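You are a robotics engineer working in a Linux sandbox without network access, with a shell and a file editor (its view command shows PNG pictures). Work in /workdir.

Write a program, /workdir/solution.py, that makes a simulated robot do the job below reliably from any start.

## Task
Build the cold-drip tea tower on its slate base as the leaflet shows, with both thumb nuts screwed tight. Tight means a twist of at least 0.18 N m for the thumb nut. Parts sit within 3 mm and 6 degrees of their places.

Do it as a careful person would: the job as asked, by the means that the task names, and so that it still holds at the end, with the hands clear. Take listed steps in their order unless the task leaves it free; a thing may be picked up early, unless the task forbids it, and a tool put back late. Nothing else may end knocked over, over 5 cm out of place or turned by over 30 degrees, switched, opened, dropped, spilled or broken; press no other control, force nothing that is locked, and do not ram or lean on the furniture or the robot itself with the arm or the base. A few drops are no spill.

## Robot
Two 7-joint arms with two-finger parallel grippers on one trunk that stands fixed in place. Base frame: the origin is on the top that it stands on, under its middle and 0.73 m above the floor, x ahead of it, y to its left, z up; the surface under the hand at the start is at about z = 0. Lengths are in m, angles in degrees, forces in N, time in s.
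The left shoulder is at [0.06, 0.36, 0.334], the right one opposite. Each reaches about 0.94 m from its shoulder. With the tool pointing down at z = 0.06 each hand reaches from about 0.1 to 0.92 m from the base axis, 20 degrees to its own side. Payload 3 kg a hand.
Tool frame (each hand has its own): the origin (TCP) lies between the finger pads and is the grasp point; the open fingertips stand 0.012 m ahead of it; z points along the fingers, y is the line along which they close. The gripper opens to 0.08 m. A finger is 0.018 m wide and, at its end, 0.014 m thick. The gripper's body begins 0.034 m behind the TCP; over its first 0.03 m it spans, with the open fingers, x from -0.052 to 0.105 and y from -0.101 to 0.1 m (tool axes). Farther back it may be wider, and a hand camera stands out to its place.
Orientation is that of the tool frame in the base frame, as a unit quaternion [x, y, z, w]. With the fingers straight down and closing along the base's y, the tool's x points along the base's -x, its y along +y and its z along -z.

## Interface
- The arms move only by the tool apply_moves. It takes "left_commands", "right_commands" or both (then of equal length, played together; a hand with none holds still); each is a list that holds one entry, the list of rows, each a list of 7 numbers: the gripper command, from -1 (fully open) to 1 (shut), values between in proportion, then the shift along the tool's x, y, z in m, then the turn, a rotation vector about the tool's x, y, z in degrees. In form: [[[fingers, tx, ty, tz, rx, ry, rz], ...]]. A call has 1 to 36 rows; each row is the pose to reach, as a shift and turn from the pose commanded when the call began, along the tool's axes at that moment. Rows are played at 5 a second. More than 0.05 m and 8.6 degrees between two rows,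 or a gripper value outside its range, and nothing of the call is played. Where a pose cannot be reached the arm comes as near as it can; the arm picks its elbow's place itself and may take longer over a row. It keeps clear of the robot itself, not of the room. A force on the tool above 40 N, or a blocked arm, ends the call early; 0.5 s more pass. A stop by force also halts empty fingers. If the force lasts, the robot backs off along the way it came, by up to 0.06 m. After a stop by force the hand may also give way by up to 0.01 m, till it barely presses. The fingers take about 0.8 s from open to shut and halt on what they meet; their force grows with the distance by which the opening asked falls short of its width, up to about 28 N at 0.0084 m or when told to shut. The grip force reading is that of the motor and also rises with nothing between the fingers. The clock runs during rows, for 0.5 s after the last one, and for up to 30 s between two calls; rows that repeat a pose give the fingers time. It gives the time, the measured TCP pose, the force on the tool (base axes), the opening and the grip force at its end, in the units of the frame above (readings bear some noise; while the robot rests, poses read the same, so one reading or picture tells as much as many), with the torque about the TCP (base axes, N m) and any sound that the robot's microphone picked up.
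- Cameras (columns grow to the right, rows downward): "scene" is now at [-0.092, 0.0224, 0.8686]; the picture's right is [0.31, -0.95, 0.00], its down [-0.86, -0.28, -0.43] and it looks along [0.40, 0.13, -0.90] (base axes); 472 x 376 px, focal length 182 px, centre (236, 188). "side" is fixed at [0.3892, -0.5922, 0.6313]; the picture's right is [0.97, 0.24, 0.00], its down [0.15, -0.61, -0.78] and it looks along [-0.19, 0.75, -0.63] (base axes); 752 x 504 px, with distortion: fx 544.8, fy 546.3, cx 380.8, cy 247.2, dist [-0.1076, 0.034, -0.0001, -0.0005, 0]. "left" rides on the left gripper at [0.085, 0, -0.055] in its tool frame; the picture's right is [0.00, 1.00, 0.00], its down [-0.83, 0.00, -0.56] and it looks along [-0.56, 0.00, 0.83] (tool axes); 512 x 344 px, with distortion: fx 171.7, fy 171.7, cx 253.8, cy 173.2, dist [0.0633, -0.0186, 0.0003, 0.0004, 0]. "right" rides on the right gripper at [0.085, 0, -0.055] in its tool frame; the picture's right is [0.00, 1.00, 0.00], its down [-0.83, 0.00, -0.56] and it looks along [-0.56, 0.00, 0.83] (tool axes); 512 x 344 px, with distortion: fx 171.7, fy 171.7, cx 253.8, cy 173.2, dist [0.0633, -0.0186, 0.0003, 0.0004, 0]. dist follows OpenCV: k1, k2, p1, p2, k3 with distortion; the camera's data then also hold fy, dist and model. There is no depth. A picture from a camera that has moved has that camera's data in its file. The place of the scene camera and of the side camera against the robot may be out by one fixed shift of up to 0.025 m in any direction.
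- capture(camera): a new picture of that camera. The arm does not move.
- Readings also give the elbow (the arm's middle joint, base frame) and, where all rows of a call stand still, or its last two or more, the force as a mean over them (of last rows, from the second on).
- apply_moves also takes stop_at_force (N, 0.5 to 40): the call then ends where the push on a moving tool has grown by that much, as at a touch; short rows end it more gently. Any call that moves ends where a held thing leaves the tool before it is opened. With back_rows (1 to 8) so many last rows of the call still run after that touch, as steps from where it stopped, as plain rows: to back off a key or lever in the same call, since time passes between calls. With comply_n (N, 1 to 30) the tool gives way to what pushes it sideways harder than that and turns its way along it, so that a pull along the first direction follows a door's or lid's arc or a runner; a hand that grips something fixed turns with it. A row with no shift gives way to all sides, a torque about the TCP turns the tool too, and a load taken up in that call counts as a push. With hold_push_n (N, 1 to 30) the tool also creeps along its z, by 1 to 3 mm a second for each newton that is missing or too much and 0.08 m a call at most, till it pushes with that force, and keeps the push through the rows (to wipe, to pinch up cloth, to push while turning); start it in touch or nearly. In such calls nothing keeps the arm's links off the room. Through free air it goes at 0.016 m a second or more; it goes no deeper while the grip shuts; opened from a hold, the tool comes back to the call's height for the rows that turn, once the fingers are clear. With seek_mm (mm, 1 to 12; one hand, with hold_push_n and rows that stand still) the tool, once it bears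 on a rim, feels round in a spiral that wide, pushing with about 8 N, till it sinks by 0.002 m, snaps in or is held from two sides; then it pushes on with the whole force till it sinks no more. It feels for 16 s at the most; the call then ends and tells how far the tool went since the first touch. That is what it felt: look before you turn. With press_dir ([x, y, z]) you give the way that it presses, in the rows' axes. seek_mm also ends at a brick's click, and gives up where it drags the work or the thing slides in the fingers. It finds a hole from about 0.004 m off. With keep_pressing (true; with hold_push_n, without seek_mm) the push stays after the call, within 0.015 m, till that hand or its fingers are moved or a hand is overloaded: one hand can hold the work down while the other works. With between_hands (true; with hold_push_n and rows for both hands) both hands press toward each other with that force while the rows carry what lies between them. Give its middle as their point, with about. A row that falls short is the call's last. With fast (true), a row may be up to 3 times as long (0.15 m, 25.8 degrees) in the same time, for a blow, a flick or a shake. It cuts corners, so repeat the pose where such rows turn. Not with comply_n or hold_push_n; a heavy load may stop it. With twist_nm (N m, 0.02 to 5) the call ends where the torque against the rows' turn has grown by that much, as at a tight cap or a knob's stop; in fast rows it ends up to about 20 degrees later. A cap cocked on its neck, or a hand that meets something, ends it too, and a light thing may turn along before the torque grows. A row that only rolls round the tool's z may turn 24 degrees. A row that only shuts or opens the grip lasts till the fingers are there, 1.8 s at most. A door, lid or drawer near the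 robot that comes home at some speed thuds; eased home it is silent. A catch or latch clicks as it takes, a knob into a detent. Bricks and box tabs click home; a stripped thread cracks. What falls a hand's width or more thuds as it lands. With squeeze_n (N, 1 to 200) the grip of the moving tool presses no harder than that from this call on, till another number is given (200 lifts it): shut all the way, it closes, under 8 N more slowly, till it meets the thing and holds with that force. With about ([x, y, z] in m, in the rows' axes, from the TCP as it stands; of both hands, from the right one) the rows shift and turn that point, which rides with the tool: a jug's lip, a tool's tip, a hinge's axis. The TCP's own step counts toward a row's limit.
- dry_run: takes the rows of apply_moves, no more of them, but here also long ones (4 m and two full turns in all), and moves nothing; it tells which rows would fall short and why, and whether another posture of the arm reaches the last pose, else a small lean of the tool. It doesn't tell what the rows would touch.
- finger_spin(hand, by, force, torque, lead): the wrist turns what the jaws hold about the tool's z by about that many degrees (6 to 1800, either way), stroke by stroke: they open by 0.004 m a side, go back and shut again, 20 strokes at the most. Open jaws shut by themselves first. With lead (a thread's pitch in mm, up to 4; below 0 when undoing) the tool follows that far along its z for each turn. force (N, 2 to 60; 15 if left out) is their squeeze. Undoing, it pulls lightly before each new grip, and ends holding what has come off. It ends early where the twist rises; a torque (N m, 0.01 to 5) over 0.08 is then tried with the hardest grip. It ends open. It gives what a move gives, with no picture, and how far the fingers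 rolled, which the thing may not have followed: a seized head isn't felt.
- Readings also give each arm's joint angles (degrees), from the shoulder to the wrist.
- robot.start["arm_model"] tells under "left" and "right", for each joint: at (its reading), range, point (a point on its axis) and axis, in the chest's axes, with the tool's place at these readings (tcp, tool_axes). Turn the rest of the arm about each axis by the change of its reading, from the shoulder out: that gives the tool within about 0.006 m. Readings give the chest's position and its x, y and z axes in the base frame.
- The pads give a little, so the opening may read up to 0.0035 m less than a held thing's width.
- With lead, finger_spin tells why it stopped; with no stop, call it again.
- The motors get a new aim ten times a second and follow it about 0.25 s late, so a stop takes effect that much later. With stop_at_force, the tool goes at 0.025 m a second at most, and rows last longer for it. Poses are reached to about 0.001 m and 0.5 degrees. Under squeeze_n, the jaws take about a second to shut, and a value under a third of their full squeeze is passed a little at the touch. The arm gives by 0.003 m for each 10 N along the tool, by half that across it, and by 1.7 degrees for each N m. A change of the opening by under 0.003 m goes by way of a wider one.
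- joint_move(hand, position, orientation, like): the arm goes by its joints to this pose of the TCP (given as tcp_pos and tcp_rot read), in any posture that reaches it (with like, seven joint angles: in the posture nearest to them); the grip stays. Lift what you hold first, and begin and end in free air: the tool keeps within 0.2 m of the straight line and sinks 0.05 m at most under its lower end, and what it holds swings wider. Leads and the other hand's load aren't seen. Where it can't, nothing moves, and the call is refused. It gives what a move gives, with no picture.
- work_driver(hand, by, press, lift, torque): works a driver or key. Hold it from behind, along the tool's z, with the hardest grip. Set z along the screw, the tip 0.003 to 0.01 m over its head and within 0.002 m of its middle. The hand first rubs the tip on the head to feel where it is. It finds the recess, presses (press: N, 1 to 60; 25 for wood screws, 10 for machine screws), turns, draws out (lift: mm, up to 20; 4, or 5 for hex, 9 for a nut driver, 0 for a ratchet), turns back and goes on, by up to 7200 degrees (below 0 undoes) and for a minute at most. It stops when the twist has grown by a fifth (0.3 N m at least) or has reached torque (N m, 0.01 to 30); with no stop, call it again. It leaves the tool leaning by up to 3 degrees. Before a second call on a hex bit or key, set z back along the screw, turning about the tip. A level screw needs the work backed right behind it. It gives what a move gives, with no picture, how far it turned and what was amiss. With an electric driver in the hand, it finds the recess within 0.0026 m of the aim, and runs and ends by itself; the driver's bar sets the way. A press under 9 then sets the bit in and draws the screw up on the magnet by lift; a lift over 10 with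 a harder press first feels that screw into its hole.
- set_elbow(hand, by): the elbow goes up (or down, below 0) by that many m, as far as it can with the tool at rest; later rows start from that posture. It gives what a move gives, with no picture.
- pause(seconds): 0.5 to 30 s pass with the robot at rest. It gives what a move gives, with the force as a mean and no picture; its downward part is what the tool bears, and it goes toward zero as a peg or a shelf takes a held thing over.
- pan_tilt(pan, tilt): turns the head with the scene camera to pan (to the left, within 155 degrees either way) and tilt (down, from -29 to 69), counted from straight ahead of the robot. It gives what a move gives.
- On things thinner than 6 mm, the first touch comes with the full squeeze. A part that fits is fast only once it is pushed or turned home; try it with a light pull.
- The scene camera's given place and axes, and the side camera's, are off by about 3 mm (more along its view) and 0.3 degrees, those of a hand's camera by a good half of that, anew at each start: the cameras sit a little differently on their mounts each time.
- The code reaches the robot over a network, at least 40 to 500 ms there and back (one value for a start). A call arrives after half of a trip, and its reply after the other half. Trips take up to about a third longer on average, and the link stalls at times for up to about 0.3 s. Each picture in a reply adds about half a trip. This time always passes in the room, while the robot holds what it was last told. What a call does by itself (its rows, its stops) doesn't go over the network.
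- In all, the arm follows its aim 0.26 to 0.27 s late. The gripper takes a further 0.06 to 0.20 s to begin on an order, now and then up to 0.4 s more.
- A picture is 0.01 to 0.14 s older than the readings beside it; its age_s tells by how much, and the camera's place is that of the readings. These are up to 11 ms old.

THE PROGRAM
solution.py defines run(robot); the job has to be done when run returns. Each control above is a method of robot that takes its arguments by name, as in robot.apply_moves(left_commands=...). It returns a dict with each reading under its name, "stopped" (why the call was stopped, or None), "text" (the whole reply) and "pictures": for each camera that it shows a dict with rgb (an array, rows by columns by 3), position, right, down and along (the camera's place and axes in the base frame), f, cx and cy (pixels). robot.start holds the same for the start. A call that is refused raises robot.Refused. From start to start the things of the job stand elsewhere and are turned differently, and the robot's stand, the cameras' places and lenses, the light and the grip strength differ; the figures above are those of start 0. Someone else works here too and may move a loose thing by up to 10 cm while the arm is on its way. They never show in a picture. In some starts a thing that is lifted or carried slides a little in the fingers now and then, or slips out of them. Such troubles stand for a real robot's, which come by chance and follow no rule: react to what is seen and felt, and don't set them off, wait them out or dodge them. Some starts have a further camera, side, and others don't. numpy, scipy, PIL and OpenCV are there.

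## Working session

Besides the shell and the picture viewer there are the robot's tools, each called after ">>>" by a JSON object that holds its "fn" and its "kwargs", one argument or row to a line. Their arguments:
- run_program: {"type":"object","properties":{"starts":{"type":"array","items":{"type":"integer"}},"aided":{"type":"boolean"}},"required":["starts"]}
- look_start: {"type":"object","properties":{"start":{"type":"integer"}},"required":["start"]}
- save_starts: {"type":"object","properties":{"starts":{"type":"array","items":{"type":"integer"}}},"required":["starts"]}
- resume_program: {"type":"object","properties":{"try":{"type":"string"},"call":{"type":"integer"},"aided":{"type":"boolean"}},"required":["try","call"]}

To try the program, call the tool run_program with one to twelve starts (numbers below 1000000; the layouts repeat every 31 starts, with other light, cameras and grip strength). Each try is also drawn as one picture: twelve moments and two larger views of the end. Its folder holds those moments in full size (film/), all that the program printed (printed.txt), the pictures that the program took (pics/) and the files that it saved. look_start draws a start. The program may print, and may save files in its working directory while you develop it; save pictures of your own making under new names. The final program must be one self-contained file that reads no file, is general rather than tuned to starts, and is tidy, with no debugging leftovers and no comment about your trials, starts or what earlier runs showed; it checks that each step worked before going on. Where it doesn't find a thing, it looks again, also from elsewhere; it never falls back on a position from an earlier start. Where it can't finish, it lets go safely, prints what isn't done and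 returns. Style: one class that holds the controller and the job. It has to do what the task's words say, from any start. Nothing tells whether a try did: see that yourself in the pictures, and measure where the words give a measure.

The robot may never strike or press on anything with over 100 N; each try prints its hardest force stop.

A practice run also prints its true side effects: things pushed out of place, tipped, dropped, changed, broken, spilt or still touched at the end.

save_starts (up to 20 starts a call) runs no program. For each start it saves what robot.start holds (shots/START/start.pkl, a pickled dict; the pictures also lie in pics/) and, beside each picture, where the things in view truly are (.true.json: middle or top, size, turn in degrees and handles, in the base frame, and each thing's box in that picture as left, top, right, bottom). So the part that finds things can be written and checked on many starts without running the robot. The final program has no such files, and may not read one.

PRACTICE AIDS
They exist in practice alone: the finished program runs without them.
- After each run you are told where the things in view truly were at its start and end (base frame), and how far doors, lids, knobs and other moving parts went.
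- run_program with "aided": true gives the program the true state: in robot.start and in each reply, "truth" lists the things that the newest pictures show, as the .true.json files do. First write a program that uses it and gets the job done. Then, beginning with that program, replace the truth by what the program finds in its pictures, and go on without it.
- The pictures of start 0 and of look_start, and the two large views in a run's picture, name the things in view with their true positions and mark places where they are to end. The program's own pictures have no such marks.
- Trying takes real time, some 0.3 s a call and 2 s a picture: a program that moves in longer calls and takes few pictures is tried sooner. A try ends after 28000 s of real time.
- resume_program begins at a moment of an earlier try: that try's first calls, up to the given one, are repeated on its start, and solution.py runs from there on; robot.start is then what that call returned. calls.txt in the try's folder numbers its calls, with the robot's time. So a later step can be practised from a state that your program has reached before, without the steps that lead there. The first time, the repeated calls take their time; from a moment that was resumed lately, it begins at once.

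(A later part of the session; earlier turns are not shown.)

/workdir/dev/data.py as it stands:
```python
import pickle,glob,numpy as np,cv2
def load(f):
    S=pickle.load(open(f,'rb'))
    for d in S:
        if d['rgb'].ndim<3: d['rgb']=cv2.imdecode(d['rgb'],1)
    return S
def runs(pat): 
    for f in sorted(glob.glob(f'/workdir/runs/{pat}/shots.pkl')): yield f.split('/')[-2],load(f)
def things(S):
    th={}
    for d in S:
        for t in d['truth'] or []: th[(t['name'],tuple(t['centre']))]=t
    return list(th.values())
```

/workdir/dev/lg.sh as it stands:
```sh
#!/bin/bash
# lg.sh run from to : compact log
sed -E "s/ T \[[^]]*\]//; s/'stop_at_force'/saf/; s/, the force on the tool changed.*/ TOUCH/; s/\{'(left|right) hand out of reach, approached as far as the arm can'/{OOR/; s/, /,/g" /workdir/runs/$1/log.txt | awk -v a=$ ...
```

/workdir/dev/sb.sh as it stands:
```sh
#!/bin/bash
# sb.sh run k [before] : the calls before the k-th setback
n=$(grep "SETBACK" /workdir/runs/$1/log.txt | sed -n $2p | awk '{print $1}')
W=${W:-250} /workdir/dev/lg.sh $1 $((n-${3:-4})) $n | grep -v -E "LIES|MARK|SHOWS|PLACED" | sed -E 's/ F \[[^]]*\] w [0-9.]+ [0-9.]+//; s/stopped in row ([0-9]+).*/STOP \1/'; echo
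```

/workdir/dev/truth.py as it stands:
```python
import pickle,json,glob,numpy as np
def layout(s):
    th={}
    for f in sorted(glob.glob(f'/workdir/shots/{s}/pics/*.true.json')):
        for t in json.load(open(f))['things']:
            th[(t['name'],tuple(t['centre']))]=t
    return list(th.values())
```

```bash
cd /workdir && ls runs/036_start89 runs/036_start75; grep SETBACK runs/036_*/log.txt | cut -c1-150; for k in 1 2 3; do dev/sb.sh 036_start89 $k 8; done
```

```text
runs/036_start75:
calls.txt
film.png
log.txt
marks.pkl
printed.txt
solution.py

runs/036_start89:
calls.txt
film.png
log.txt
marks.pkl
printed.txt
solution.py
runs/036_start64/log.txt: 244  569.3 SETBACK the right hand did not get through
runs/036_start68/log.txt: 432 1051.0 SETBACK the lid slipped out of the fingers
runs/036_start72/log.txt:  58  152.6 SETBACK the carafe slipped out of the fingers
runs/036_start72/log.txt: 265  548.9 SETBACK the yoke slipped out of the fingers
runs/036_start72/log.txt: 523 1314.1 SETBACK the leaf chamber slipped out of the fingers
runs/036_start72/log.txt: 774 1979.0 SETBACK the left hand did not get through
runs/036_start72/log.txt: 814 2086.7 SETBACK the lid slipped out of the fingers
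runs/036_start75/log.txt: 114  288.4 SETBACK the right hand did not get through
runs/036_start75/log.txt: 320  854.9 SETBACK the thumb nut slipped out of the fingers
runs/036_start75/log.txt: 373 1012.9 SETBACK the left hand did not get through
runs/036_start75/log.txt: 542 1422.4 SETBACK the thumb nut slipped out of the fingers
runs/036_start75/log.txt: 915 2229.8 SETBACK the thumb nut slipped out of the fingers
runs/036_start75/log.txt: 988 2400.8 SETBACK the thumb nut slipped out of the fingers
runs/036_start75/log.txt:1885 4306.2 SETBACK the thumb nut slipped out of the fingers
runs/036_start75/log.txt:2236 5054.9 SETBACK the thumb nut slipped out of the fingers
runs/036_start75/log.txt:2312 5230.7 SETBACK the thumb nut slipped out of the fingers
runs/036_start75/log.txt:2784 6247.3 SETBACK the thumb nut slipped out of the fingers
runs/036_start75/log.txt:2935 6583.5 SETBACK the thumb nut slipped out of the fingers
runs/036_start83/log.txt: 272  759.1 SETBACK the right hand did not get through
runs/036_start89/log.txt: 103  274.0 SETBACK the right hand did not get through
runs/036_start89/log.txt: 281  603.9 SETBACK the right hand did not get through
runs/036_start89/log.txt: 346  768.0 SETBACK the pillar slipped out of the fingers
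runs/036_start89/log.txt: 414  942.3 SETBACK the right hand did not get through
runs/036_start89/log.txt: 489 1131.0 SETBACK the right hand did not get through
runs/036_start89/log.txt: 688 1670.7 SETBACK the right hand did not get through
runs/036_start89/log.txt: 753 1810.1 SETBACK the right hand did not get through
runs/036_start89/log.txt: 816 1954.0 SETBACK the right hand did not get through
runs/036_start89/log.txt: 880 2098.3 SETBACK the right hand did not get through
runs/036_start89/log.txt: 945 2237.5 SETBACK the right hand did not get through
runs/036_start89/log.txt:1009 2374.7 SETBACK the right hand did not get through
runs/036_start89/log.txt:1076 2506.4 SETBACK there is no room to turn the thumb nut
runs/036_start89/log.txt:1103 2578.1 SETBACK there is no room to turn the thumb nut
runs/036_start89/log.txt:1131 2648.1 SETBACK there is no room to turn the thumb nut
runs/036_start89/log.txt:1159 2717.5 SETBACK there is no room to turn the thumb nut
runs/036_start89/log.txt:1187 2787.9 SETBACK there is no room to turn the thumb nut
runs/036_start89/log.txt:1214 2855.1 SETBACK there is no room to turn the thumb nut
runs/036_start89/log.txt:1241 2922.3 SETBACK there is no room to turn the thumb nut
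runs/036_start89/log.txt:1269 2991.2 SETBACK there is no room to turn the thumb nut
runs/036_start89/log.txt:1297 3060.1 SETBACK there is no room to turn the thumb nut
runs/036_start89/log.txt:1324 3127.4 SETBACK there is no room to turn the thumb nut
runs/036_start92/log.txt:  76  192.0 SETBACK the base is not where it was
runs/036_start92/log.txt: 146  367.3 SETBACK the base is not where it was
runs/036_start92/log.txt: 295  658.2 SETBACK the thumb nut was in the fingers' way
runs/036_start92/log.txt: 344  773.7 SETBACK the right hand did not get through
runs/036_start92/log.txt: 395  918.5 SETBACK the left hand did not get through
runs/036_start92/log.txt: 432 1011.4 SETBACK the right hand did not get through
  95  248.0     r joint_move  p [274.3,230.6,241.0] [41.4,-0.2] q [71,19,-1,107,0,54,28]  
  96  254.6     r 30r  p [454.4,-216.8,424.1] [19.8,-0.1] q [43,-27,-19,131,-9,75,8]  
  96  254.6 LEG [ 0.4547 -0.2163  0.424 ] 20.0178 0.0 28 None
  97  256.1     r joint_move  p [454.6,-216.8,423.7] [19.8,-0.1] q [20,-25,0,131,0,74,0]  
  98  262.6     r 31r  p [273.4,229.0,245.7] [41.5,0.1] q [47,20,26,107,-10,55,35]  {OOR: 'row 29 (row 29: the arm would meet the other arm; short by 0.015 m and 1.0 degrees)'}
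  98  262.6 LEG [0.2633 0.2386 0.241 ] 402.1453 0 29 not there
  99  264.1     r joint_move  p [273.5,229.1,245.3] [41.3,-0.0] q [71,18,-1,107,0,54,28]  
 100  268.2     r 17r  p [301.5,-16.0,423.9] [25.9,-0.1] q [63,-26,-7,131,-3,74,32]  
 100  268.2 LEG [ 0.3009 -0.016   0.424 ] 25.9088 0 15 None
 101  269.2     r joint_move  p [301.4,-15.8,424.4] [25.9,-0.1] q [54,-25,1,131,0,74,29]  
 102  272.9     r 18r  p [269.3,220.6,253.9] [41.1,0.0] q [61,17,10,109,-4,55,32]  {OOR: 'row 15 (row 15: the arm would meet the other arm; short by 0.006 m and 0.0 degrees)'}
 102  272.9 LEG [0.2633 0.2386 0.241 ] 402.1453 0 16 not there
 103  274.0     r joint_move  p [269.4,220.4,253.6] [41.0,0.1] q [71,16,-1,109,0,55,29]  
 103  274.0 SETBACK the right hand did not get through

 273  582.8     r joint_move  p [210.4,229.5,252.6] [136.5,-0.3] q [72,15,4,111,-1,54,-60]  
 274  587.5     r 20r  p [334.5,-43.4,424.9] [50.2,-0.0] q [57,-26,-7,131,-3,75,2]  
 274  587.5 LEG [ 0.3347 -0.0423  0.424 ] 50.0022 0.0 18 None
 275  588.5     r joint_move  p [334.9,-41.8,423.9] [50.2,-0.0] q [48,-25,1,131,0,74,-1]  
 276  592.8     r 21r  p [213.4,228.1,266.8] [136.2,-0.1] q [63,14,14,110,-4,56,-58]  {OOR: 'row 18 (row 18: the arm would meet the other arm; short by 0.011 m and 2.0 degrees)'}
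 276  592.8 LEG [0.1969 0.2476 0.255 ] 502.1865 0 19 not there
 277  593.8     r joint_move  p [213.5,228.3,267.0] [136.1,-0.0] q [72,14,3,110,-1,56,-60]  
 278  598.1     r 18r  p [301.1,-15.9,425.3] [120.0,0.3] q [62,-25,-6,130,-3,75,-62]  
 278  598.1 LEG [ 0.3009 -0.016   0.424 ] 119.882 0 16 None
 279  599.1     r joint_move  p [301.2,-15.9,424.4] [120.0,0.3] q [56,-25,0,131,0,74,-65]  
 280  602.9     r 19r  p [213.1,226.5,269.7] [140.1,-0.3] q [65,14,11,111,-3,56,-63]  {OOR: 'row 16 (row 16: the arm would meet the other arm; short by 0.014 m and 1.0 degrees)'}
 280  602.9 LEG [0.1969 0.2476 0.255 ] 502.1865 0 17 not there
 281  603.9     r joint_move  p [213.2,226.5,269.7] [140.1,-0.3] q [73,13,2,111,0,56,-64]  
 281  603.9 SETBACK the right hand did not get through

 338  758.3 SEEN pillar 0.012 0.8316 0.4147
 338  758.3 FIND pillar True moved [0.8,-0.8] err [0.2,0.2] z [0.0,0.09] tilt 0
 339  760.1     r 5r  p [301.3,-81.9,120.3] [50.1,-0.1] q [47,-4,2,162,0,21,-1]  
 340  760.1 SEEN pillar 0.012 0.9293 0.7843
 340  760.1 FIND pillar True moved [-0.2,-0.6] err [-0.1,-0.4] z [0.0,0.09] tilt 0
 341  761.1     r 1r  p [301.2,-81.9,120.5] [50.1,-0.1] q [47,-4,2,162,0,21,-1]  
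 342  763.7     r 10r {saf: 3} p [300.0,-82.3,89.4] [50.1,-0.1] q [47,3,2,162,-1,15,0]  
 343  764.5     r 1r  p [299.9,-82.3,89.5] [50.1,-0.1] q [47,3,2,162,-1,15,0]  
 344  765.7     r 1r {'squeeze_n': 200} p [299.9,-82.3,89.5] [50.1,-0.1] q [47,3,2,162,-1,15,0]  
 346  768.0     r 7r  p [301.4,-82.6,186.0] [50.2,-0.1] q [47,-16,3,161,1,35,-2] STOP 7
 346  768.0 SETBACK the pillar slipped out of the fingers
```

```bash
cd /workdir && grep -E "PLAN|SETBACK|=====" runs/036_start89/log.txt | head -60 | cut -c1-200; grep -o "row [0-9]*: [a-z ']*" runs/036_start89/log.txt | sed 's/row [0-9]*://' | sort | uniq -c; W=220 dev/lg.sh 036_start89 78 95
```

```text
  57  152.7 MARK ===== ('carafe', 0, 0.024, 0.02)
  57  152.7 PLAN left lean 45 yaws 10.0 None relay [array([ 0.5, -0.2,  0. ]), 0, 45, np.float64(210.0)] at [212.0, 500.4] 0
  75  197.9 MARK ===== ('carafe', 0, 0.024, 0.02)
  75  197.9 PLAN right lean 0 yaws 20.0 230.0 relay None at [500.0, -200.0] 0
 103  274.0 SETBACK the right hand did not get through
 137  359.4 MARK ===== ('carafe', 0, 0.024, 0.02)
 143  371.0 PLAN right lean 0 yaws 20.0 310.0 relay None at [501.5, -199.0] 0
 165  404.4 MARK ===== ('pillar', -0.07, 0.139, 0.02)
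 165  404.4 PLAN right lean 0 yaws 40.0 180.0 relay None at [466.4, 196.9] 0
 231  477.2 MARK ===== ('pillar', 0.07, 0.139, 0.02)
 231  477.2 PLAN left lean 55 yaws 10.0 None relay [array([ 0.3 , -0.08,  0.  ]), 0, 55, np.float64(300.0)] at [215.1, 398.1] 0
 253  537.7 MARK ===== ('pillar', 0.07, 0.139, 0.02)
 253  537.7 PLAN right lean 0 yaws 50.0 330.0 relay None at [300.0, -80.0] 0
 281  603.9 SETBACK the right hand did not get through
 315  690.0 MARK ===== ('pillar', 0.07, 0.139, 0.02)
 330  729.5 PLAN right lean 0 yaws 50.0 350.0 relay None at [300.3, -81.0] 0
 346  768.0 SETBACK the pillar slipped out of the fingers
 375  838.8 MARK ===== ('pillar', 0.07, 0.139, 0.02)
 390  880.4 PLAN right lean 0 yaws 50.0 350.0 relay None at [300.6, -81.1] 0
 414  942.3 SETBACK the right hand did not get through
 447 1027.5 MARK ===== ('pillar', 0.07, 0.139, 0.02)
 462 1066.9 PLAN right lean 15 yaws 50.0 170.0 relay None at [300.3, -82.3] 0
 489 1131.0 SETBACK the right hand did not get through
 523 1215.0 MARK ===== ('pillar', 0.07, 0.139, 0.02)
 538 1254.0 PLAN right lean -25 yaws 180.0 330.0 relay None at [300.8, -82.7] 0
 569 1319.1 MARK ===== ('yoke', 0, 0.139, 0.11)
 569 1319.1 PLAN left lean 35 yaws -40.0 140.0 relay None at [417.3, 437.4] 0
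 596 1376.6 MARK ===== ('thumb nut', -0.07, 0.139, 0.131)
 596 1376.6 PLAN left lean 25 yaws 10.0 160.0 relay None at [336.3, 428.5] 0
 664 1625.1 MARK ===== ('thumb nut', 0.07, 0.139, 0.131)
 664 1625.1 PLAN right lean 0 yaws 220.0 290.0 relay None at [228.1, 38.9] 0
 688 1670.7 SETBACK the right hand did not get through
 721 1756.4 MARK ===== ('thumb nut', 0.07, 0.139, 0.131)
 731 1770.8 PLAN right lean 0 yaws 230.0 90.0 relay None at [228.5, 38.1] 0
 753 1810.1 SETBACK the right hand did not get through
 787 1897.5 MARK ===== ('thumb nut', 0.07, 0.139, 0.131)
 797 1911.9 PLAN right lean 0 yaws 220.0 270.0 relay None at [228.2, 38.2] 0
 816 1954.0 SETBACK the right hand did not get through
 850 2042.8 MARK ===== ('thumb nut', 0.07, 0.139, 0.131)
 860 2057.1 PLAN right lean 0 yaws 220.0 310.0 relay None at [227.7, 38.3] 0
 880 2098.3 SETBACK the right hand did not get through
 914 2188.1 MARK ===== ('thumb nut', 0.07, 0.139, 0.131)
 924 2202.4 PLAN right lean 15 yaws 140.0 70.0 relay None at [227.4, 38.7] 0
 945 2237.5 SETBACK the right hand did not get through
 979 2323.8 MARK ===== ('thumb nut', 0.07, 0.139, 0.131)
 989 2338.3 PLAN right lean -15 yaws 50.0 250.0 relay None at [227.8, 40.0] 0
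1009 2374.7 SETBACK the right hand did not get through
1042 2458.7 MARK ===== ('thumb nut', 0.07, 0.139, 0.131)
1052 2473.1 PLAN right lean 25 yaws 140.0 190.0 relay None at [228.5, 39.4] 0
1055 2477.1 MARK ===== ('thumb nut', 0.07, 0.139, 0.131)
1055 2477.1 PLAN right lean 15 yaws 70.0 190.0 relay None at [299.2, 96.2] 0
1076 2506.4 SETBACK there is no room to turn the thumb nut
1103 2578.1 SETBACK there is no room to turn the thumb nut
1131 2648.1 SETBACK there is no room to turn the thumb nut
1159 2717.5 SETBACK there is no room to turn the thumb nut
1187 2787.9 SETBACK there is no room to turn the thumb nut
1214 2855.1 SETBACK there is no room to turn the thumb nut
1241 2922.3 SETBACK there is no room to turn the thumb nut
1269 2991.2 SETBACK there is no room to turn the thumb nut
1297 3060.1 SETBACK there is no room to turn the thumb nut
     41  the arm would meet the other arm
  78  216.4     l joint_move  p [-60.6,899.8,359.5] [102.3,0.0] F [0.0,0.2,-0.8] w 0.061 0.0 q [-67,0,-35,115,0,66,0]  
  79  218.0     l joint_move  p [-60.4,899.9,359.8] [102.3,0.0] F [0.2,0.0,-0.2] w 0.061 0.1 q [-67,0,-35,115,0,66,0]  
  80  225.9     r 36r  p [513.9,-237.9,187.0] [15.1,-0.2] F [-0.9,-0.7,0.5] w 0.0669 0.1 q [16,0,-1,143,0,37,0]  
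  81  227.3     r 4r  p [501.4,-199.6,177.7] [19.8,-0.2] F [0.0,0.8,-0.3] w 0.0669 0.0 q [19,1,1,143,1,36,0]  
  81  227.3 LEG [ 0.5   -0.2    0.176] 20.0 0 38 None
  82  228.1     r joint_move  p [499.8,-200.2,176.1] [19.8,-0.2] F [-0.1,-0.4,-1.1] w 0.0669 0.0 q [19,1,1,143,0,35,0]  
  83  228.1 SEEN carafe 0.012 0.885 0.811
  83  228.1 FIND carafe True moved [-0.9,-0.2] err [-0.9,-1.2] z [0.0,0.08] tilt 0
  84  229.9     r 5r  p [499.7,-200.7,106.0] [19.8,-0.2] F [0.0,0.2,-0.8] w 0.0669 0.1 q [19,12,1,144,-1,24,1]  
  85  229.9 SEEN carafe 0.012 0.8364 0.862
  85  229.9 FIND carafe True moved [0.6,0.2] err [-0.3,-0.9] z [0.0,0.08] tilt 0
  86  230.8     r 1r  p [499.5,-200.7,106.2] [19.8,-0.2] F [0.3,0.2,0.0] w 0.0669 0.1 q [19,11,1,144,-1,24,1]  
  87  233.4     r 10r {saf: 3} p [498.8,-200.1,75.7] [19.8,-0.2] F [-0.5,0.3,-0.3] w 0.0669 0.1 q [19,16,1,143,-1,20,1]  
  88  234.2     r 1r  p [498.8,-200.1,75.9] [19.8,-0.2] F [0.0,-0.1,-0.4] w 0.0669 0.1 q [19,16,1,143,-1,20,1]  
  89  235.9     r 1r {'squeeze_n': 200} p [498.8,-200.1,76.4] [19.8,0.1] F [1.2,-0.4,-0.2] w 0.0476 43.1 q [19,16,1,143,-1,21,1]  
  91  238.1     r 7r  p [499.7,-199.4,175.4] [19.8,0.2] F [-0.1,-0.4,-1.2] w 0.0476 43.7 q [18,2,2,143,0,36,0]  
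  92  244.9     r 32r  p [275.1,229.8,241.1] [41.4,-0.0] F [-0.6,0.6,-0.8] w 0.0476 44.0 q [48,20,24,107,-10,55,35]  {OOR: 'row 30 (row 30: the arm would meet the other arm; short by 0.015 m and 1.0 degrees)'}
  92  244.9 LEG [0.2633 0.2386 0.241 ] 402.1453 0 30 not there
  93  246.3     r joint_move  p [275.5,229.9,241.5] [41.4,-0.3] F [-0.4,0.4,-1.0] w 0.0476 43.6 q [71,19,-1,107,0,54,28]  
  94  247.1     r 4r  p [274.2,230.7,241.0] [41.4,-0.2] F [-0.5,0.9,-1.0] w 0.0476 44.2 q [71,19,-1,107,0,54,28]  {OOR: 'row 1 (row 1: the arm would meet the other arm; short by 0.006 m and 0.0 degrees)'}
  94  247.1 LEG [0.2633 0.2386 0.241 ] 402.1453 0 2 not there
  95  248.0     r joint_move  p [274.3,230.6,241.0] [41.4,-0.2] F [0.4,0.2,-1.1] w 0.0476 43.9 q [71,19,-1,107,0,54,28]  
```

View /workdir/runs/036_start89/film.png

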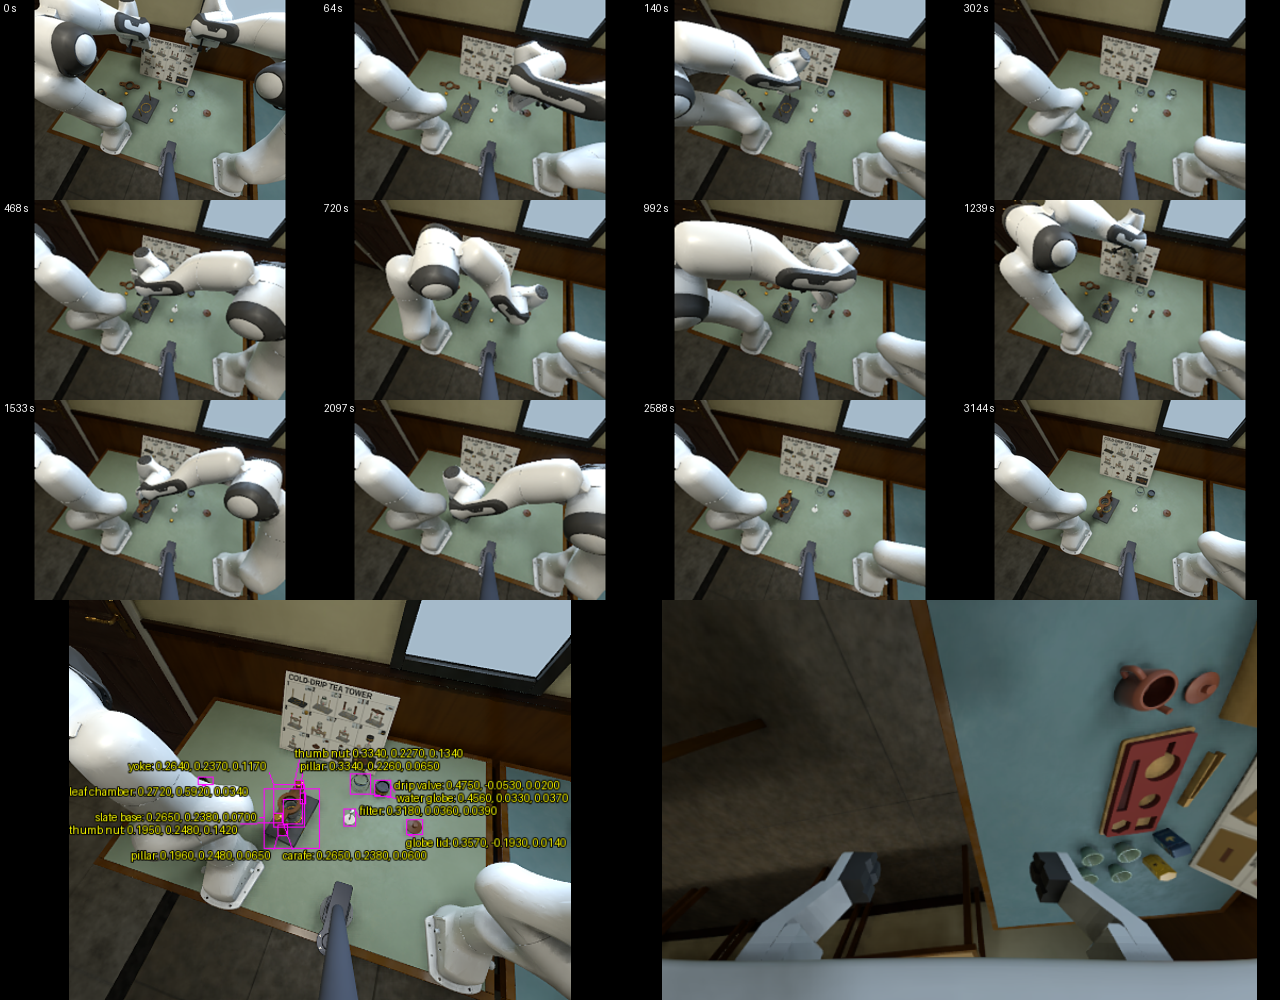

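```bash
cd /workdir && cat dev/fake.py; cat tmp/kin.py; grep -l "meet the other arm" runs/*/log.txt | while read f; do echo $f $(grep -c "meet the other arm" $f); done; grep -h -o "row [0-9]*: [a-z ']*" runs/03*/log.txt | sed 's/row [0-9]*://' | sort | uniq -c
```

```text
"""kinematic stand-in for offline planner checks"""
import pickle,numpy as np,sys
sys.path.insert(0,'/workdir/dev')
from scipy.spatial.transform import Rotation
from truth import layout
class Fake:
    class Refused(Exception): pass
    def __init__(s,n,T):
        s.start=pickle.load(open(f'/workdir/shots/{n}/start.pkl','rb')); s.start['truth']=layout(n); s.st=dict(s.start); s.k=T(s); s.calls=0
    def apply_moves(s,**a):
        s.calls+=1
        for h in('left','right'):
            if h+'_commands' not in a: continue
            rows=np.array(a[h+'_commands'][0]); assert len(rows)<=36
            p=np.array(s.st[h+'_tcp_pos']);R=Rotation.from_quat(s.st[h+'_tcp_rot']).as_matrix(); q=np.radians(s.st[h+'_joint angles'])[None]
            lp,lR=p,R
            for r in rows:
                P=p+R@r[1:4];Q=R@Rotation.from_rotvec(r[4:],degrees=True).as_matrix()
                assert np.linalg.norm(P-lp)<=0.0501 and np.degrees(Rotation.from_matrix(lR.T@Q).magnitude())<=8.6,(P-lp,np.degrees(Rotation.from_matrix(lR.T@Q).magnitude()))
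                lp,lR=P,Q; q,room=s.k.solve(h,q,P[None],Q[None],3)
                if room[0]<0: print('FAKE: short',h,P,room,np.degrees(q).round())
            s.st.update({h+'_tcp_pos':P.tolist(),h+'_tcp_rot':Rotation.from_matrix(Q).as_quat().tolist(),h+'_joint angles':np.degrees(q[0]).tolist(),h+'_grip_width':0.04*(1-rows[-1,0])}); s.st['t']+=0.2*len(rows)+0.8
        return s.st
    def capture(s,camera): return s.st
    def pause(s,seconds): return s.st
    def set_elbow(s,hand,by):
        p=np.array([s.st[hand+'_tcp_pos']]);R=Rotation.from_quat(s.st[hand+'_tcp_rot']).as_matrix(); y,l=s.k.yaw_and_lean(R)
        s.st[hand+'_joint angles']=np.degrees(s.k.posture(hand,p,np.array([y]),np.array([l]))[0][0]).tolist(); return s.st
    def finger_spin(s,**a): return dict(s.st,stopped='x',text='')
import sys; sys.path[:0]=['dev','tmp']
from vis import *
from fake import Fake
from plan import setup
from scipy.spatial.transform import Rotation
class F(Fake):
    def apply_moves(s,**a):
        r=super().apply_moves(**a); r['stopped']=None; return r
    def joint_move(s,hand,position,like,orientation):
        R=Rotation.from_quat(orientation).as_matrix(); q,room=s.k.solve(hand,np.radians(like)[None],np.array([position]),R[None],10)
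        if room[0]<-80: raise s.Refused()
        if np.linalg.norm(np.subtract(position,s.st[hand+'_tcp_pos']))>.01: print('  JOINT ESCAPE',end='')
        s.st.update({hand+'_tcp_pos':position,hand+'_tcp_rot':orientation,hand+'_joint angles':np.degrees(q[0]).tolist()}); return s.st
class K(M.TeaTower):
    def check_grip(s,h): pass
    def note(s,w,*a):
        if w=='leg' and a[-1]: print(f' nw{a[0][2]*1000:.0f}',end='')
def carry(T,part,plan,to):
    h=plan['hand']; k=part['kind']; T.use(h); T.opening[h]=T.gape(plan['hold']); T.go_over(plan,part['spot'],plan['pick_yaw'],M.LIFT)
    T.settle(h,*T.tool_at(plan,part['spot'],plan['pick_yaw'],0)); T.grip(h,M.PARTS[k][3])
    o,ax=T.within(T.pose(h),T.standing(part['spot'])); r,H=M.PARTS[k][:2]
    T.load[h]=[(*(o+ax@(x*r,y*r,z)),.3*r) for z in np.linspace(.3*r,H-.3*r,3) for x,y in((.7,0),(-.7,0),(0,.7),(0,-.7))]
    T.rise(h,M.LIFT); to(); T.load[h]=None
def job(n,mod=None):
    T0=setup(n); T=K(F(n,M.TeaTower)); T.base,T.leaflet,T.loose=T0.base,T0.leaflet,T0.loose
    if mod: mod(T)
    t0=time.time(); print(n,end=' ')
    for h in M.HANDS: T.rise(h,max(.34-T.pose(h)[0][2],0))
    for step in M.STEPS:
        ps=[p for p in T.loose if p['kind']==step[0]]
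        if not ps: T.built.append(step); continue
        part=min(ps,key=lambda p:np.linalg.norm(p['spot'][:2]-T.seat(step[1])[:2])); print(' '+step[0].split()[-1][:4]+':',end='')
        for _ in range(5):
          try:
            p=T.plan(part,step); it=part
            if p is None: it,p=T.make_room(part); print('room',end='')
            print(f"{p['hand'][0]}{p['lean'] or ''}",end='')
            if p['relay']:
                r=p['relay']; carry(T,it,p,lambda:T.go_over(r,r['spot'],r['yaw'],M.LIFT)); it['spot']=r['spot']; print('>',end='')
            else: carry(T,part,p,lambda:T.go_over(p,T.seat(step[1]),p['put_yaw'],T.approach(step))); break
          except RuntimeError as e: print(' ERR',e,end=' '); T.load={h:None for h in M.HANDS}
        T.forget(part); T.built.append(step)
    for h in M.HANDS: T.park(h)
    print(f' {time.time()-t0:.0f}s',flush=True)
if __name__=='__main__':
    for n in map(int,sys.argv[1:]): job(n)
runs/009_start27/log.txt 2
runs/030_start37/log.txt 2
runs/030_start52/log.txt 3
runs/030_start58/log.txt 14
runs/035_start1/log.txt 8
runs/035_start14/log.txt 3
runs/035_start2/log.txt 5
runs/035_start5/log.txt 12
runs/036_start63/log.txt 3
runs/036_start64/log.txt 5
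runs/036_start68/log.txt 6
runs/036_start72/log.txt 9
runs/036_start73/log.txt 1
runs/036_start75/log.txt 12
runs/036_start83/log.txt 3
runs/036_start89/log.txt 41
runs/036_start92/log.txt 25
      3  the arm is stretched
    152  the arm would meet the other arm
     63  the arm would meet the robot's body
```

```bash
cd /workdir && grep -E "PLAN|EXAMINED|LOWERED|SETBACK|TRUTH" runs/036_start75/log.txt | cut -c1-200 | sed -n 1,90p
```

```text
  50  146.7 TRUTH []
  50  146.7 PLAN right lean -15 yaws 100.0 340.0 relay None at [364.9, 374.1] 0
  74  206.5 LOWERED 0.0001 [0. 0. 0.]
  77  209.7 PLAN right lean 0 yaws 330.0 0.0 relay None at [492.8, 146.2] 0
 100  256.7 LOWERED 0.0 [0. 0. 0.]
 103  260.3 PLAN right lean 0 yaws 130.0 0.0 relay None at [96.4, 171.4] 0
 114  288.4 SETBACK the right hand did not get through
 141  364.9 TRUTH []
 141  364.9 PLAN right lean 0 yaws 70.0 0.0 relay None at [96.4, 171.4] 0
 160  400.5 LOWERED 0.1173 [0. 0. 0.]
 165  406.4 LOWERED 0.1175 [-0.115  1.094  0.   ]
 170  412.4 LOWERED 0.1175 [ 0.1153 -1.0939  0.    ]
 175  418.4 LOWERED 0.1172 [-0.4971 -0.0541  0.5   ]
 180  424.2 LOWERED 0.1179 [ 0.4971  0.0539 -0.5   ]
 185  430.0 LOWERED 0.1196 [1.0389 0.617  0.5   ]
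 190  436.2 LOWERED 0.1175 [-1.0402 -0.6148 -0.5   ]
 195  441.9 LOWERED 0.1196 [-0.7352  2.1329  0.    ]
 204  459.4 LOWERED 0.0 [ 0.7319 -2.1341  0.    ]
 207  462.6 PLAN left lean 25 yaws 20.0 200.0 relay None at [482.5, 388.9] 0
 234  533.7 LOWERED -0.0 [0. 0. 0.]
 237  536.6 PLAN left lean 15 yaws 170.0 220.0 relay None at [192.0, -40.9] 0
 256  573.4 LOWERED 0.0006 [0. 0. 0.]
 304  806.8 PLAN left lean 45 yaws 0.0 None relay [array([0.2, 0. , 0. ]), 0, 45, np.float64(270.0)] at [230.1, 461.7] 0
 320  854.9 SETBACK the thumb nut slipped out of the fingers
 344  913.7 TRUTH [('thumb nut', [0.202, -0.256, 0.014], 90)]
 366  985.4 EXAMINED thumb nut 90 [ 0.2006 -0.2554 61.3071] err [-1.4, 0.6] z [-0.005, 0.032] tilt 90
 366  985.4 PLAN left lean 0 yaws 180.0 None relay [array([ 0.4 ,  0.52, 90.  ]), 90, np.int64(0), np.float64(180.0)] at [200.6, -255.4] 90
 373 1012.9 SETBACK the left hand did not get through
 396 1071.1 TRUTH [('thumb nut', [0.202, -0.256, 0.014], 90)]
 396 1071.1 PLAN left lean 0 yaws 155.0 None relay [array([ 0.4 ,  0.52, 90.  ]), 90, np.int64(0), np.float64(180.0)] at [200.6, -255.4] 90
 433 1194.5 EXAMINED thumb nut 90 [  0.404    0.5223 114.9609] err [-0.0, 0.3] z [-0.004, 0.031] tilt 90
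 433 1194.5 PLAN left lean 0 yaws 0.0 None relay [array([ 0.4 ,  0.52, 90.  ]), 90, np.int64(0), np.float64(0.0)] at [404.0, 522.3] 90
 458 1249.1 EXAMINED thumb nut 90 [ 0.3974  0.5192 89.4443] err [-0.6, 0.2] z [-0.005, 0.032] tilt 90
 458 1249.1 PLAN left lean 0 yaws 0.0 None relay [array([ 0.4 ,  0.52, 90.  ]), 90, np.int64(0), np.float64(0.0)] at [397.4, 519.2] 90
 483 1301.1 EXAMINED thumb nut 90 [ 0.3969  0.5195 90.0677] err [-0.1, -0.5] z [-0.005, 0.033] tilt 90
 483 1301.1 PLAN left lean 0 yaws 0.0 None relay [array([ 0.4 ,  0.52, 90.  ]), 90, np.int64(0), np.float64(0.0)] at [396.9, 519.5] 90
 508 1353.3 EXAMINED thumb nut 90 [ 0.4059  0.5203 90.447 ] err [-0.1, -0.7] z [-0.003, 0.03] tilt 90
 508 1353.3 PLAN left lean 0 yaws 0.0 None relay [array([ 0.4 ,  0.52, 90.  ]), 90, np.int64(0), np.float64(0.0)] at [405.9, 520.3] 90
 533 1405.1 EXAMINED thumb nut 90 [ 0.4     0.5202 89.6869] err [-0.0, -0.8] z [-0.003, 0.03] tilt 90
 533 1405.1 PLAN left lean 0 yaws 0.0 None relay [array([ 0.4 ,  0.52, 90.  ]), 90, np.int64(0), np.float64(0.0)] at [400.0, 520.2] 90
 542 1422.4 SETBACK the thumb nut slipped out of the fingers
 567 1483.8 TRUTH [('thumb nut', [0.403, 0.524, 0.014], 90)]
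 581 1524.0 EXAMINED thumb nut 90 [ 0.4032  0.5233 71.0558] err [0.2, -0.7] z [-0.006, 0.033] tilt 90
 581 1524.0 PLAN left lean 0 yaws 0.0 None relay [array([ 0.4 ,  0.52, 90.  ]), 90, np.int64(0), np.float64(0.0)] at [403.2, 523.3] 90
 606 1577.6 EXAMINED thumb nut 90 [ 0.4007  0.5201 89.0549] err [-0.3, -0.9] z [-0.006, 0.032] tilt 90
 606 1577.6 PLAN left lean 0 yaws 0.0 None relay [array([ 0.4 ,  0.52, 90.  ]), 90, np.int64(0), np.float64(0.0)] at [400.7, 520.1] 90
 631 1631.7 EXAMINED thumb nut 90 [ 0.4001  0.5199 89.2644] err [0.1, -0.1] z [-0.006, 0.032] tilt 90
 631 1631.7 PLAN left lean 0 yaws 0.0 None relay [array([ 0.4 ,  0.52, 90.  ]), 90, np.int64(0), np.float64(0.0)] at [400.1, 519.9] 90
 656 1685.8 EXAMINED thumb nut 90 [ 0.3999  0.5201 89.313 ] err [-0.1, -0.9] z [-0.006, 0.032] tilt 90
 656 1685.8 PLAN left lean 0 yaws 0.0 None relay [array([ 0.4 ,  0.52, 90.  ]), 90, np.int64(0), np.float64(0.0)] at [399.9, 520.1] 90
 681 1737.6 EXAMINED thumb nut 90 [ 0.4     0.5202 90.4101] err [0.0, -0.8] z [-0.006, 0.032] tilt 90
 681 1737.6 PLAN left lean 0 yaws 0.0 None relay [array([ 0.4 ,  0.52, 90.  ]), 90, np.int64(0), np.float64(0.0)] at [400.0, 520.2] 90
 706 1790.2 EXAMINED thumb nut 90 [ 0.4     0.5194 90.2487] err [-0.0, -0.6] z [-0.006, 0.032] tilt 90
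 706 1790.2 PLAN left lean 0 yaws 0.0 None relay [array([ 0.4 ,  0.52, 90.  ]), 90, np.int64(0), np.float64(0.0)] at [400.0, 519.4] 90
 731 1842.0 EXAMINED thumb nut 90 [ 0.4003  0.5194 89.4693] err [0.3, -0.6] z [-0.006, 0.032] tilt 90
 731 1842.0 PLAN left lean 0 yaws 0.0 None relay [array([ 0.4 ,  0.52, 90.  ]), 90, np.int64(0), np.float64(0.0)] at [400.3, 519.4] 90
 756 1894.8 EXAMINED thumb nut 90 [ 0.4002  0.5199 89.7132] err [0.2, -0.1] z [-0.006, 0.032] tilt 90
 756 1894.8 PLAN left lean 0 yaws 0.0 None relay [array([ 0.4 ,  0.52, 90.  ]), 90, np.int64(0), np.float64(0.0)] at [400.2, 519.9] 90
 781 1947.5 EXAMINED thumb nut 90 [ 0.4001  0.5197 89.3905] err [0.1, -0.3] z [-0.006, 0.032] tilt 90
 781 1947.5 PLAN left lean 0 yaws 0.0 None relay [array([ 0.4 ,  0.52, 90.  ]), 90, np.int64(0), np.float64(0.0)] at [400.1, 519.7] 90
 806 2001.4 EXAMINED thumb nut 90 [ 0.3995  0.5198 90.3924] err [-0.5, -0.2] z [-0.006, 0.032] tilt 90
 806 2001.4 PLAN left lean 0 yaws 0.0 None relay [array([ 0.4 ,  0.52, 90.  ]), 90, np.int64(0), np.float64(0.0)] at [399.5, 519.8] 90
 831 2055.0 EXAMINED thumb nut 90 [ 0.3998  0.5194 89.8362] err [-0.2, -0.6] z [-0.006, 0.032] tilt 90
 831 2055.0 PLAN left lean 0 yaws 0.0 None relay [array([ 0.4 ,  0.52, 90.  ]), 90, np.int64(0), np.float64(0.0)] at [399.8, 519.4] 90
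 856 2106.6 EXAMINED thumb nut 90 [ 0.4004  0.5198 88.1871] err [0.4, -0.2] z [-0.006, 0.032] tilt 90
 856 2106.6 PLAN left lean 0 yaws 0.0 None relay [array([ 0.4 ,  0.52, 90.  ]), 90, np.int64(0), np.float64(0.0)] at [400.4, 519.8] 90
 881 2159.0 EXAMINED thumb nut 90 [ 0.3998  0.5199 90.0808] err [-0.2, -0.1] z [-0.006, 0.032] tilt 90
 881 2159.0 PLAN left lean 0 yaws 0.0 None relay [array([ 0.4 ,  0.52, 90.  ]), 90, np.int64(0), np.float64(0.0)] at [399.8, 519.9] 90
 906 2212.6 EXAMINED thumb nut 90 [ 0.4     0.5201 89.3516] err [0.0, -0.9] z [-0.006, 0.032] tilt 90
 906 2212.6 PLAN left lean 0 yaws 0.0 None relay [array([ 0.4 ,  0.52, 90.  ]), 90, np.int64(0), np.float64(0.0)] at [400.0, 520.1] 90
 915 2229.8 SETBACK the thumb nut slipped out of the fingers
 940 2289.6 TRUTH [('thumb nut', [0.4, 0.52, 0.014], 90)]
 954 2330.3 EXAMINED thumb nut 90 [ 0.4     0.5197 90.0004] err [-0.0, -0.3] z [-0.006, 0.033] tilt 90
 954 2330.3 PLAN left lean 0 yaws 0.0 None relay [array([ 0.4 ,  0.52, 90.  ]), 90, np.int64(0), np.float64(0.0)] at [400.0, 519.7] 90
 979 2383.5 EXAMINED thumb nut 90 [ 0.3993  0.5192 89.413 ] err [0.3, -0.8] z [-0.006, 0.032] tilt 90
 979 2383.5 PLAN left lean 0 yaws 0.0 None relay [array([ 0.4 ,  0.52, 90.  ]), 90, np.int64(0), np.float64(0.0)] at [399.3, 519.2] 90
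 988 2400.8 SETBACK the thumb nut slipped out of the fingers
1012 2458.6 TRUTH [('thumb nut', [0.326, 0.48, 0.014], 90)]
1026 2499.1 EXAMINED thumb nut 90 [  0.3262   0.4794 123.6234] err [0.2, -0.6] z [-0.003, 0.031] tilt 90
1026 2499.1 PLAN left lean -25 yaws 135.0 None relay [array([ 0.4 ,  0.52, 90.  ]), 90, np.int64(-25), np.float64(180.0)] at [326.2, 479.4] 90
1051 2556.5 EXAMINED thumb nut 90 [  0.4002   0.5206 130.3262] err [0.2, -0.4] z [-0.003, 0.03] tilt 90
1051 2556.5 PLAN left lean 0 yaws 180.0 None relay [array([ 0.4 ,  0.52, 90.  ]), 90, np.int64(0), np.float64(180.0)] at [400.2, 520.6] 90
1076 2612.0 EXAMINED thumb nut 90 [ 0.3995  0.5182 88.9066] err [-0.5, 0.2] z [-0.003, 0.03] tilt 90
1076 2612.0 PLAN left lean 0 yaws 0.0 None relay [array([ 0.4 ,  0.52, 90.  ]), 90, np.int64(0), np.float64(0.0)] at [399.5, 518.2] 90
1101 2665.7 EXAMINED thumb nut 90 [ 0.4001  0.5198 89.8566] err [0.1, -0.2] z [-0.003, 0.03] tilt 90
1101 2665.7 PLAN left lean 0 yaws 0.0 None relay [array([ 0.4 ,  0.52, 90.  ]), 90, np.int64(0), np.float64(0.0)] at [400.1, 519.8] 90
1126 2718.8 EXAMINED thumb nut 90 [ 0.3994  0.5198 88.7938] err [0.4, -0.2] z [-0.003, 0.03] tilt 90
1126 2718.8 PLAN left lean 0 yaws 0.0 None relay [array([ 0.4 ,  0.52, 90.  ]), 90, np.int64(0), np.float64(0.0)] at [399.4, 519.8] 90
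1151 2770.5 EXAMINED thumb nut 90 [ 0.4002  0.5203 89.6273] err [0.2, -0.7] z [-0.003, 0.03] tilt 90
1151 2770.5 PLAN left lean 0 yaws 0.0 None relay [array([ 0.4 ,  0.52, 90.  ]), 90, np.int64(0), np.float64(0.0)] at [400.2, 520.3] 90
```

```bash
cd /workdir && cat dev/vis.py; cat tmp/plan.py | head -30; cat tmp/fall5.py; ls tmp | head -150; du -sh runs shots tmp; find runs -name shots.pkl | wc -l
```

```text
import sys,pickle,glob,types,time
sys.path[:0]=['/workdir/dev']
import numpy as np,cv2
from data import *
M=types.ModuleType('M'); exec(compile(''.join(open(f).read() for f in sorted(glob.glob('/workdir/src/[a-z]_*.py'))),'built','exec'),M.__dict__)
np.set_printoptions(precision=2,suppress=True,linewidth=200)
NAME={'slate base':'base','globe lid':'lid'}
class R: start=pickle.load(open('/workdir/shots/0/start.pkl','rb'))
def new(): return M.TeaTower(R)
def dev(T,d): return T.develop(d['cam'],d,d[d['cam']+'_pose'],d[d['cam']+'_w'])
def place(t): return np.array([*t['centre'][:2],t['foot_top_z'][0]]),M.TeaTower.turn('z',np.radians(t['yaw']))
def overlay(T,shape,pl,view,size=400,reach=2,pad=8):
    e=T.edges(shape,pl,view,reach)
    if not len(e): return np.zeros((size,size,3),np.uint8)
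    px=T.project(view,pl[0]+e[:,:3]@pl[1].T); c=(px.min(0)+px.max(0))/2; sc=size/((px.max(0)-px.min(0)).max()+2*pad)
    A=np.array([[-sc,0,size/2+sc*c[0]],[0,-sc,size/2+sc*c[1]]])
    im=cv2.warpAffine((255*(view['rgb'][:,:,::-1]/255)**.7*(0.6+0.4*view['free'][...,None])).astype(np.uint8),A,(size,size),flags=cv2.INTER_CUBIC)
    f=lambda p:tuple(np.round((A[:,:2]@p+A[:,2])*16).astype(int))
    for p,q,w in zip(px,e[:,3:5],e[:,7]):
        cv2.circle(im,f(p),20,(0,0,255),-1,cv2.LINE_AA,4)
        if w>0.3: cv2.circle(im,f(q),18,(0,255,0),-1,cv2.LINE_AA,4)
    return im
def grid(ims,cols,out='/workdir/tmp/a.png'):
    ims=list(ims)
    while len(ims)%cols: ims.append(ims[0]*0)
    cv2.imwrite(out,np.vstack([np.hstack(ims[i:i+cols]) for i in range(0,len(ims),cols)]))
import sys; sys.path.insert(0,'dev')
from vis import *
from truth import layout
def setup(n):
    T=new(); L=layout(n)
    for t in L:
        k=NAME.get(t['name'],t['name']); sp=np.array([*t['centre'][:2],t['yaw']])
        if k=='leaflet': T.leaflet=sp+(0,0,90); T.leaflet[2]=(T.leaflet[2]+90)%180-90
        elif k=='base': T.base=sp
        else: T.loose.append(dict(kind=k,spot=sp*(1,1,k=='yoke'),tilt=0,unsure=False))
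    return T
if __name__=='__main__':
  for n in map(int,sys.argv[1:]):
    T=setup(n); out=[]; t0=time.time()
    for step in M.STEPS:
        ps=[p for p in T.loose if p['kind']==step[0]]
        if not ps: out.append(step[0]+':ABSENT'); T.built.append(step); continue
        part=min(ps,key=lambda p:np.linalg.norm(p['spot'][:2]-T.seat(step[1])[:2])); s=step[0].split()[-1][:4]+':'
        for _ in range(4):
            p=T.plan(part,step)
            if p is None: s+='FAIL'+str(part['spot']); break
            m=T.stance(p['hand'],step[0],p['hold'],p['lean'],part['spot'],(0,.1),T.surroundings(p['hand'],part))[0]
            s+=f"{p['hand'][0]}{p['lean'] or ''}"+(f"({m:.1f})" if m<1 else '')
            if p['relay'] is None:
                m=T.stance(p['hand'],step[0],p['hold'],p['lean'],T.seat(step[1]),(step[3],T.approach(step)),T.around_seat(p['hand'],part,step))[0]
                s+=(f"[{m:.1f}]" if m<1 else ''); break
            s+='>'; part['spot']=p['relay']['spot']
        out.append(s); T.loose=[o for o in T.loose if o is not part]; T.built.append(step)
    print(n,' '.join(out),f'{time.time()-t0:.0f}s',flush=True)
import sys; sys.path[:0]=['dev','tmp']
from vis import *
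from plan import setup
def case(rng,kinds):
    n=int(rng.integers(31)); T=setup(n); k=int(rng.choice([i for i,s in enumerate(M.STEPS) if s[0] in kinds]))
    for step in M.STEPS[:k+1]:
        ps=[p for p in T.loose if p['kind']==step[0]]
        if not ps: return None
        part=min(ps,key=lambda p:np.linalg.norm(p['spot'][:2]-T.seat(step[1])[:2]))
        if step is not M.STEPS[k]: T.forget(part); T.built.append(step)
    kind=part['kind']; tilts=[t for t in M.RESTS[kind] if t!=62]; tilt=int(rng.choice(tilts))
    for _ in range(50):
        p=part['spot']+rng.uniform(0,1)**2*(T.seat(step[1])-part['spot'])+rng.normal(0,.05,3)
        if T.distance(np.array([*p[:2],.01]),T.taken(part))>M.PARTS[kind][:2].max()*.6+.005 and 0<p[0]<.7 and abs(p[1])<.58: break
    else: return None
    part.update(spot=np.array([*p[:2],rng.uniform(0,360)]),tilt=tilt)
    return n,T,part,step
def solve(T,part,step):
    out=''
    for _ in range(7):
        try:
            p=T.plan(part,step); it=part
            if p is None: it,p=T.make_room(part); out+='room'
        except RuntimeError as e: return False,out
        out+=f"{p['hand'][0]}{p['lean']}"
        if not p['relay']: return True,out
        r=p['relay']; it.update(spot=r['spot'],tilt=0 if r['tilt']==62 else r['tilt']); out+=f">{r['tilt']} "
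    return False,out
if __name__=='__main__':
    rng=np.random.default_rng(int(sys.argv[1])); ok=0; N=int(sys.argv[2]); i=0
    while i<N:
        c=case(rng,sys.argv[3:])
        if not c: continue
        i+=1; n,T,part,step=c; d=f"{i} {n} {part['kind']} {part['tilt']} {part['spot']}"; t0=time.time()
        best=T.takings(part,part['tilt'])[0][0]; good,out=solve(T,part,step); ok+=good
        if not good or len(out)>24: print(d,'OK' if good else 'FAIL',out,'take %.2f'%best,'%.0fs'%(time.time()-t0),flush=True)
    print(sys.argv[3:],ok,'of',N)
a.png
b.png
basefit.py
c.png
col.py
d.png
det.py
e.py
e1.py
e10.py
e2.py
e3.py
e4.py
e5.py
e6.py
e7.py
e8.py
e9.py
f1.py
f2.py
f3.py
f4.py
fall.py
fall2.py
fall3.py
fall4.py
fall5.py
g1.py
g2.py
g3.py
g4.py
g5.py
g6.py
gp.pkl
gp.py
gp2.py
gp3.py
guard.py
guard2.py
ins.py
kin.py
kin2.py
l1.png
lay.py
lefts.png
near.py
nut1.py
o.txt
oor.py
p1.txt
p2.txt
placed.py
plan.py
plan2.py
plan3.py
plan4.py
plan5.py
plan6.py
pr.py
rel.py
rel2.py
scenes.png
shapes.py
shots.pkl
side0.png
side1.png
side2.png
sides.png
slides.py
src_0
src_1
src_2
src_3
src_4
state.py
sweep.py
t.py
why.py
why2.py
1.5G	runs
116M	shots
23M	tmp
100
```

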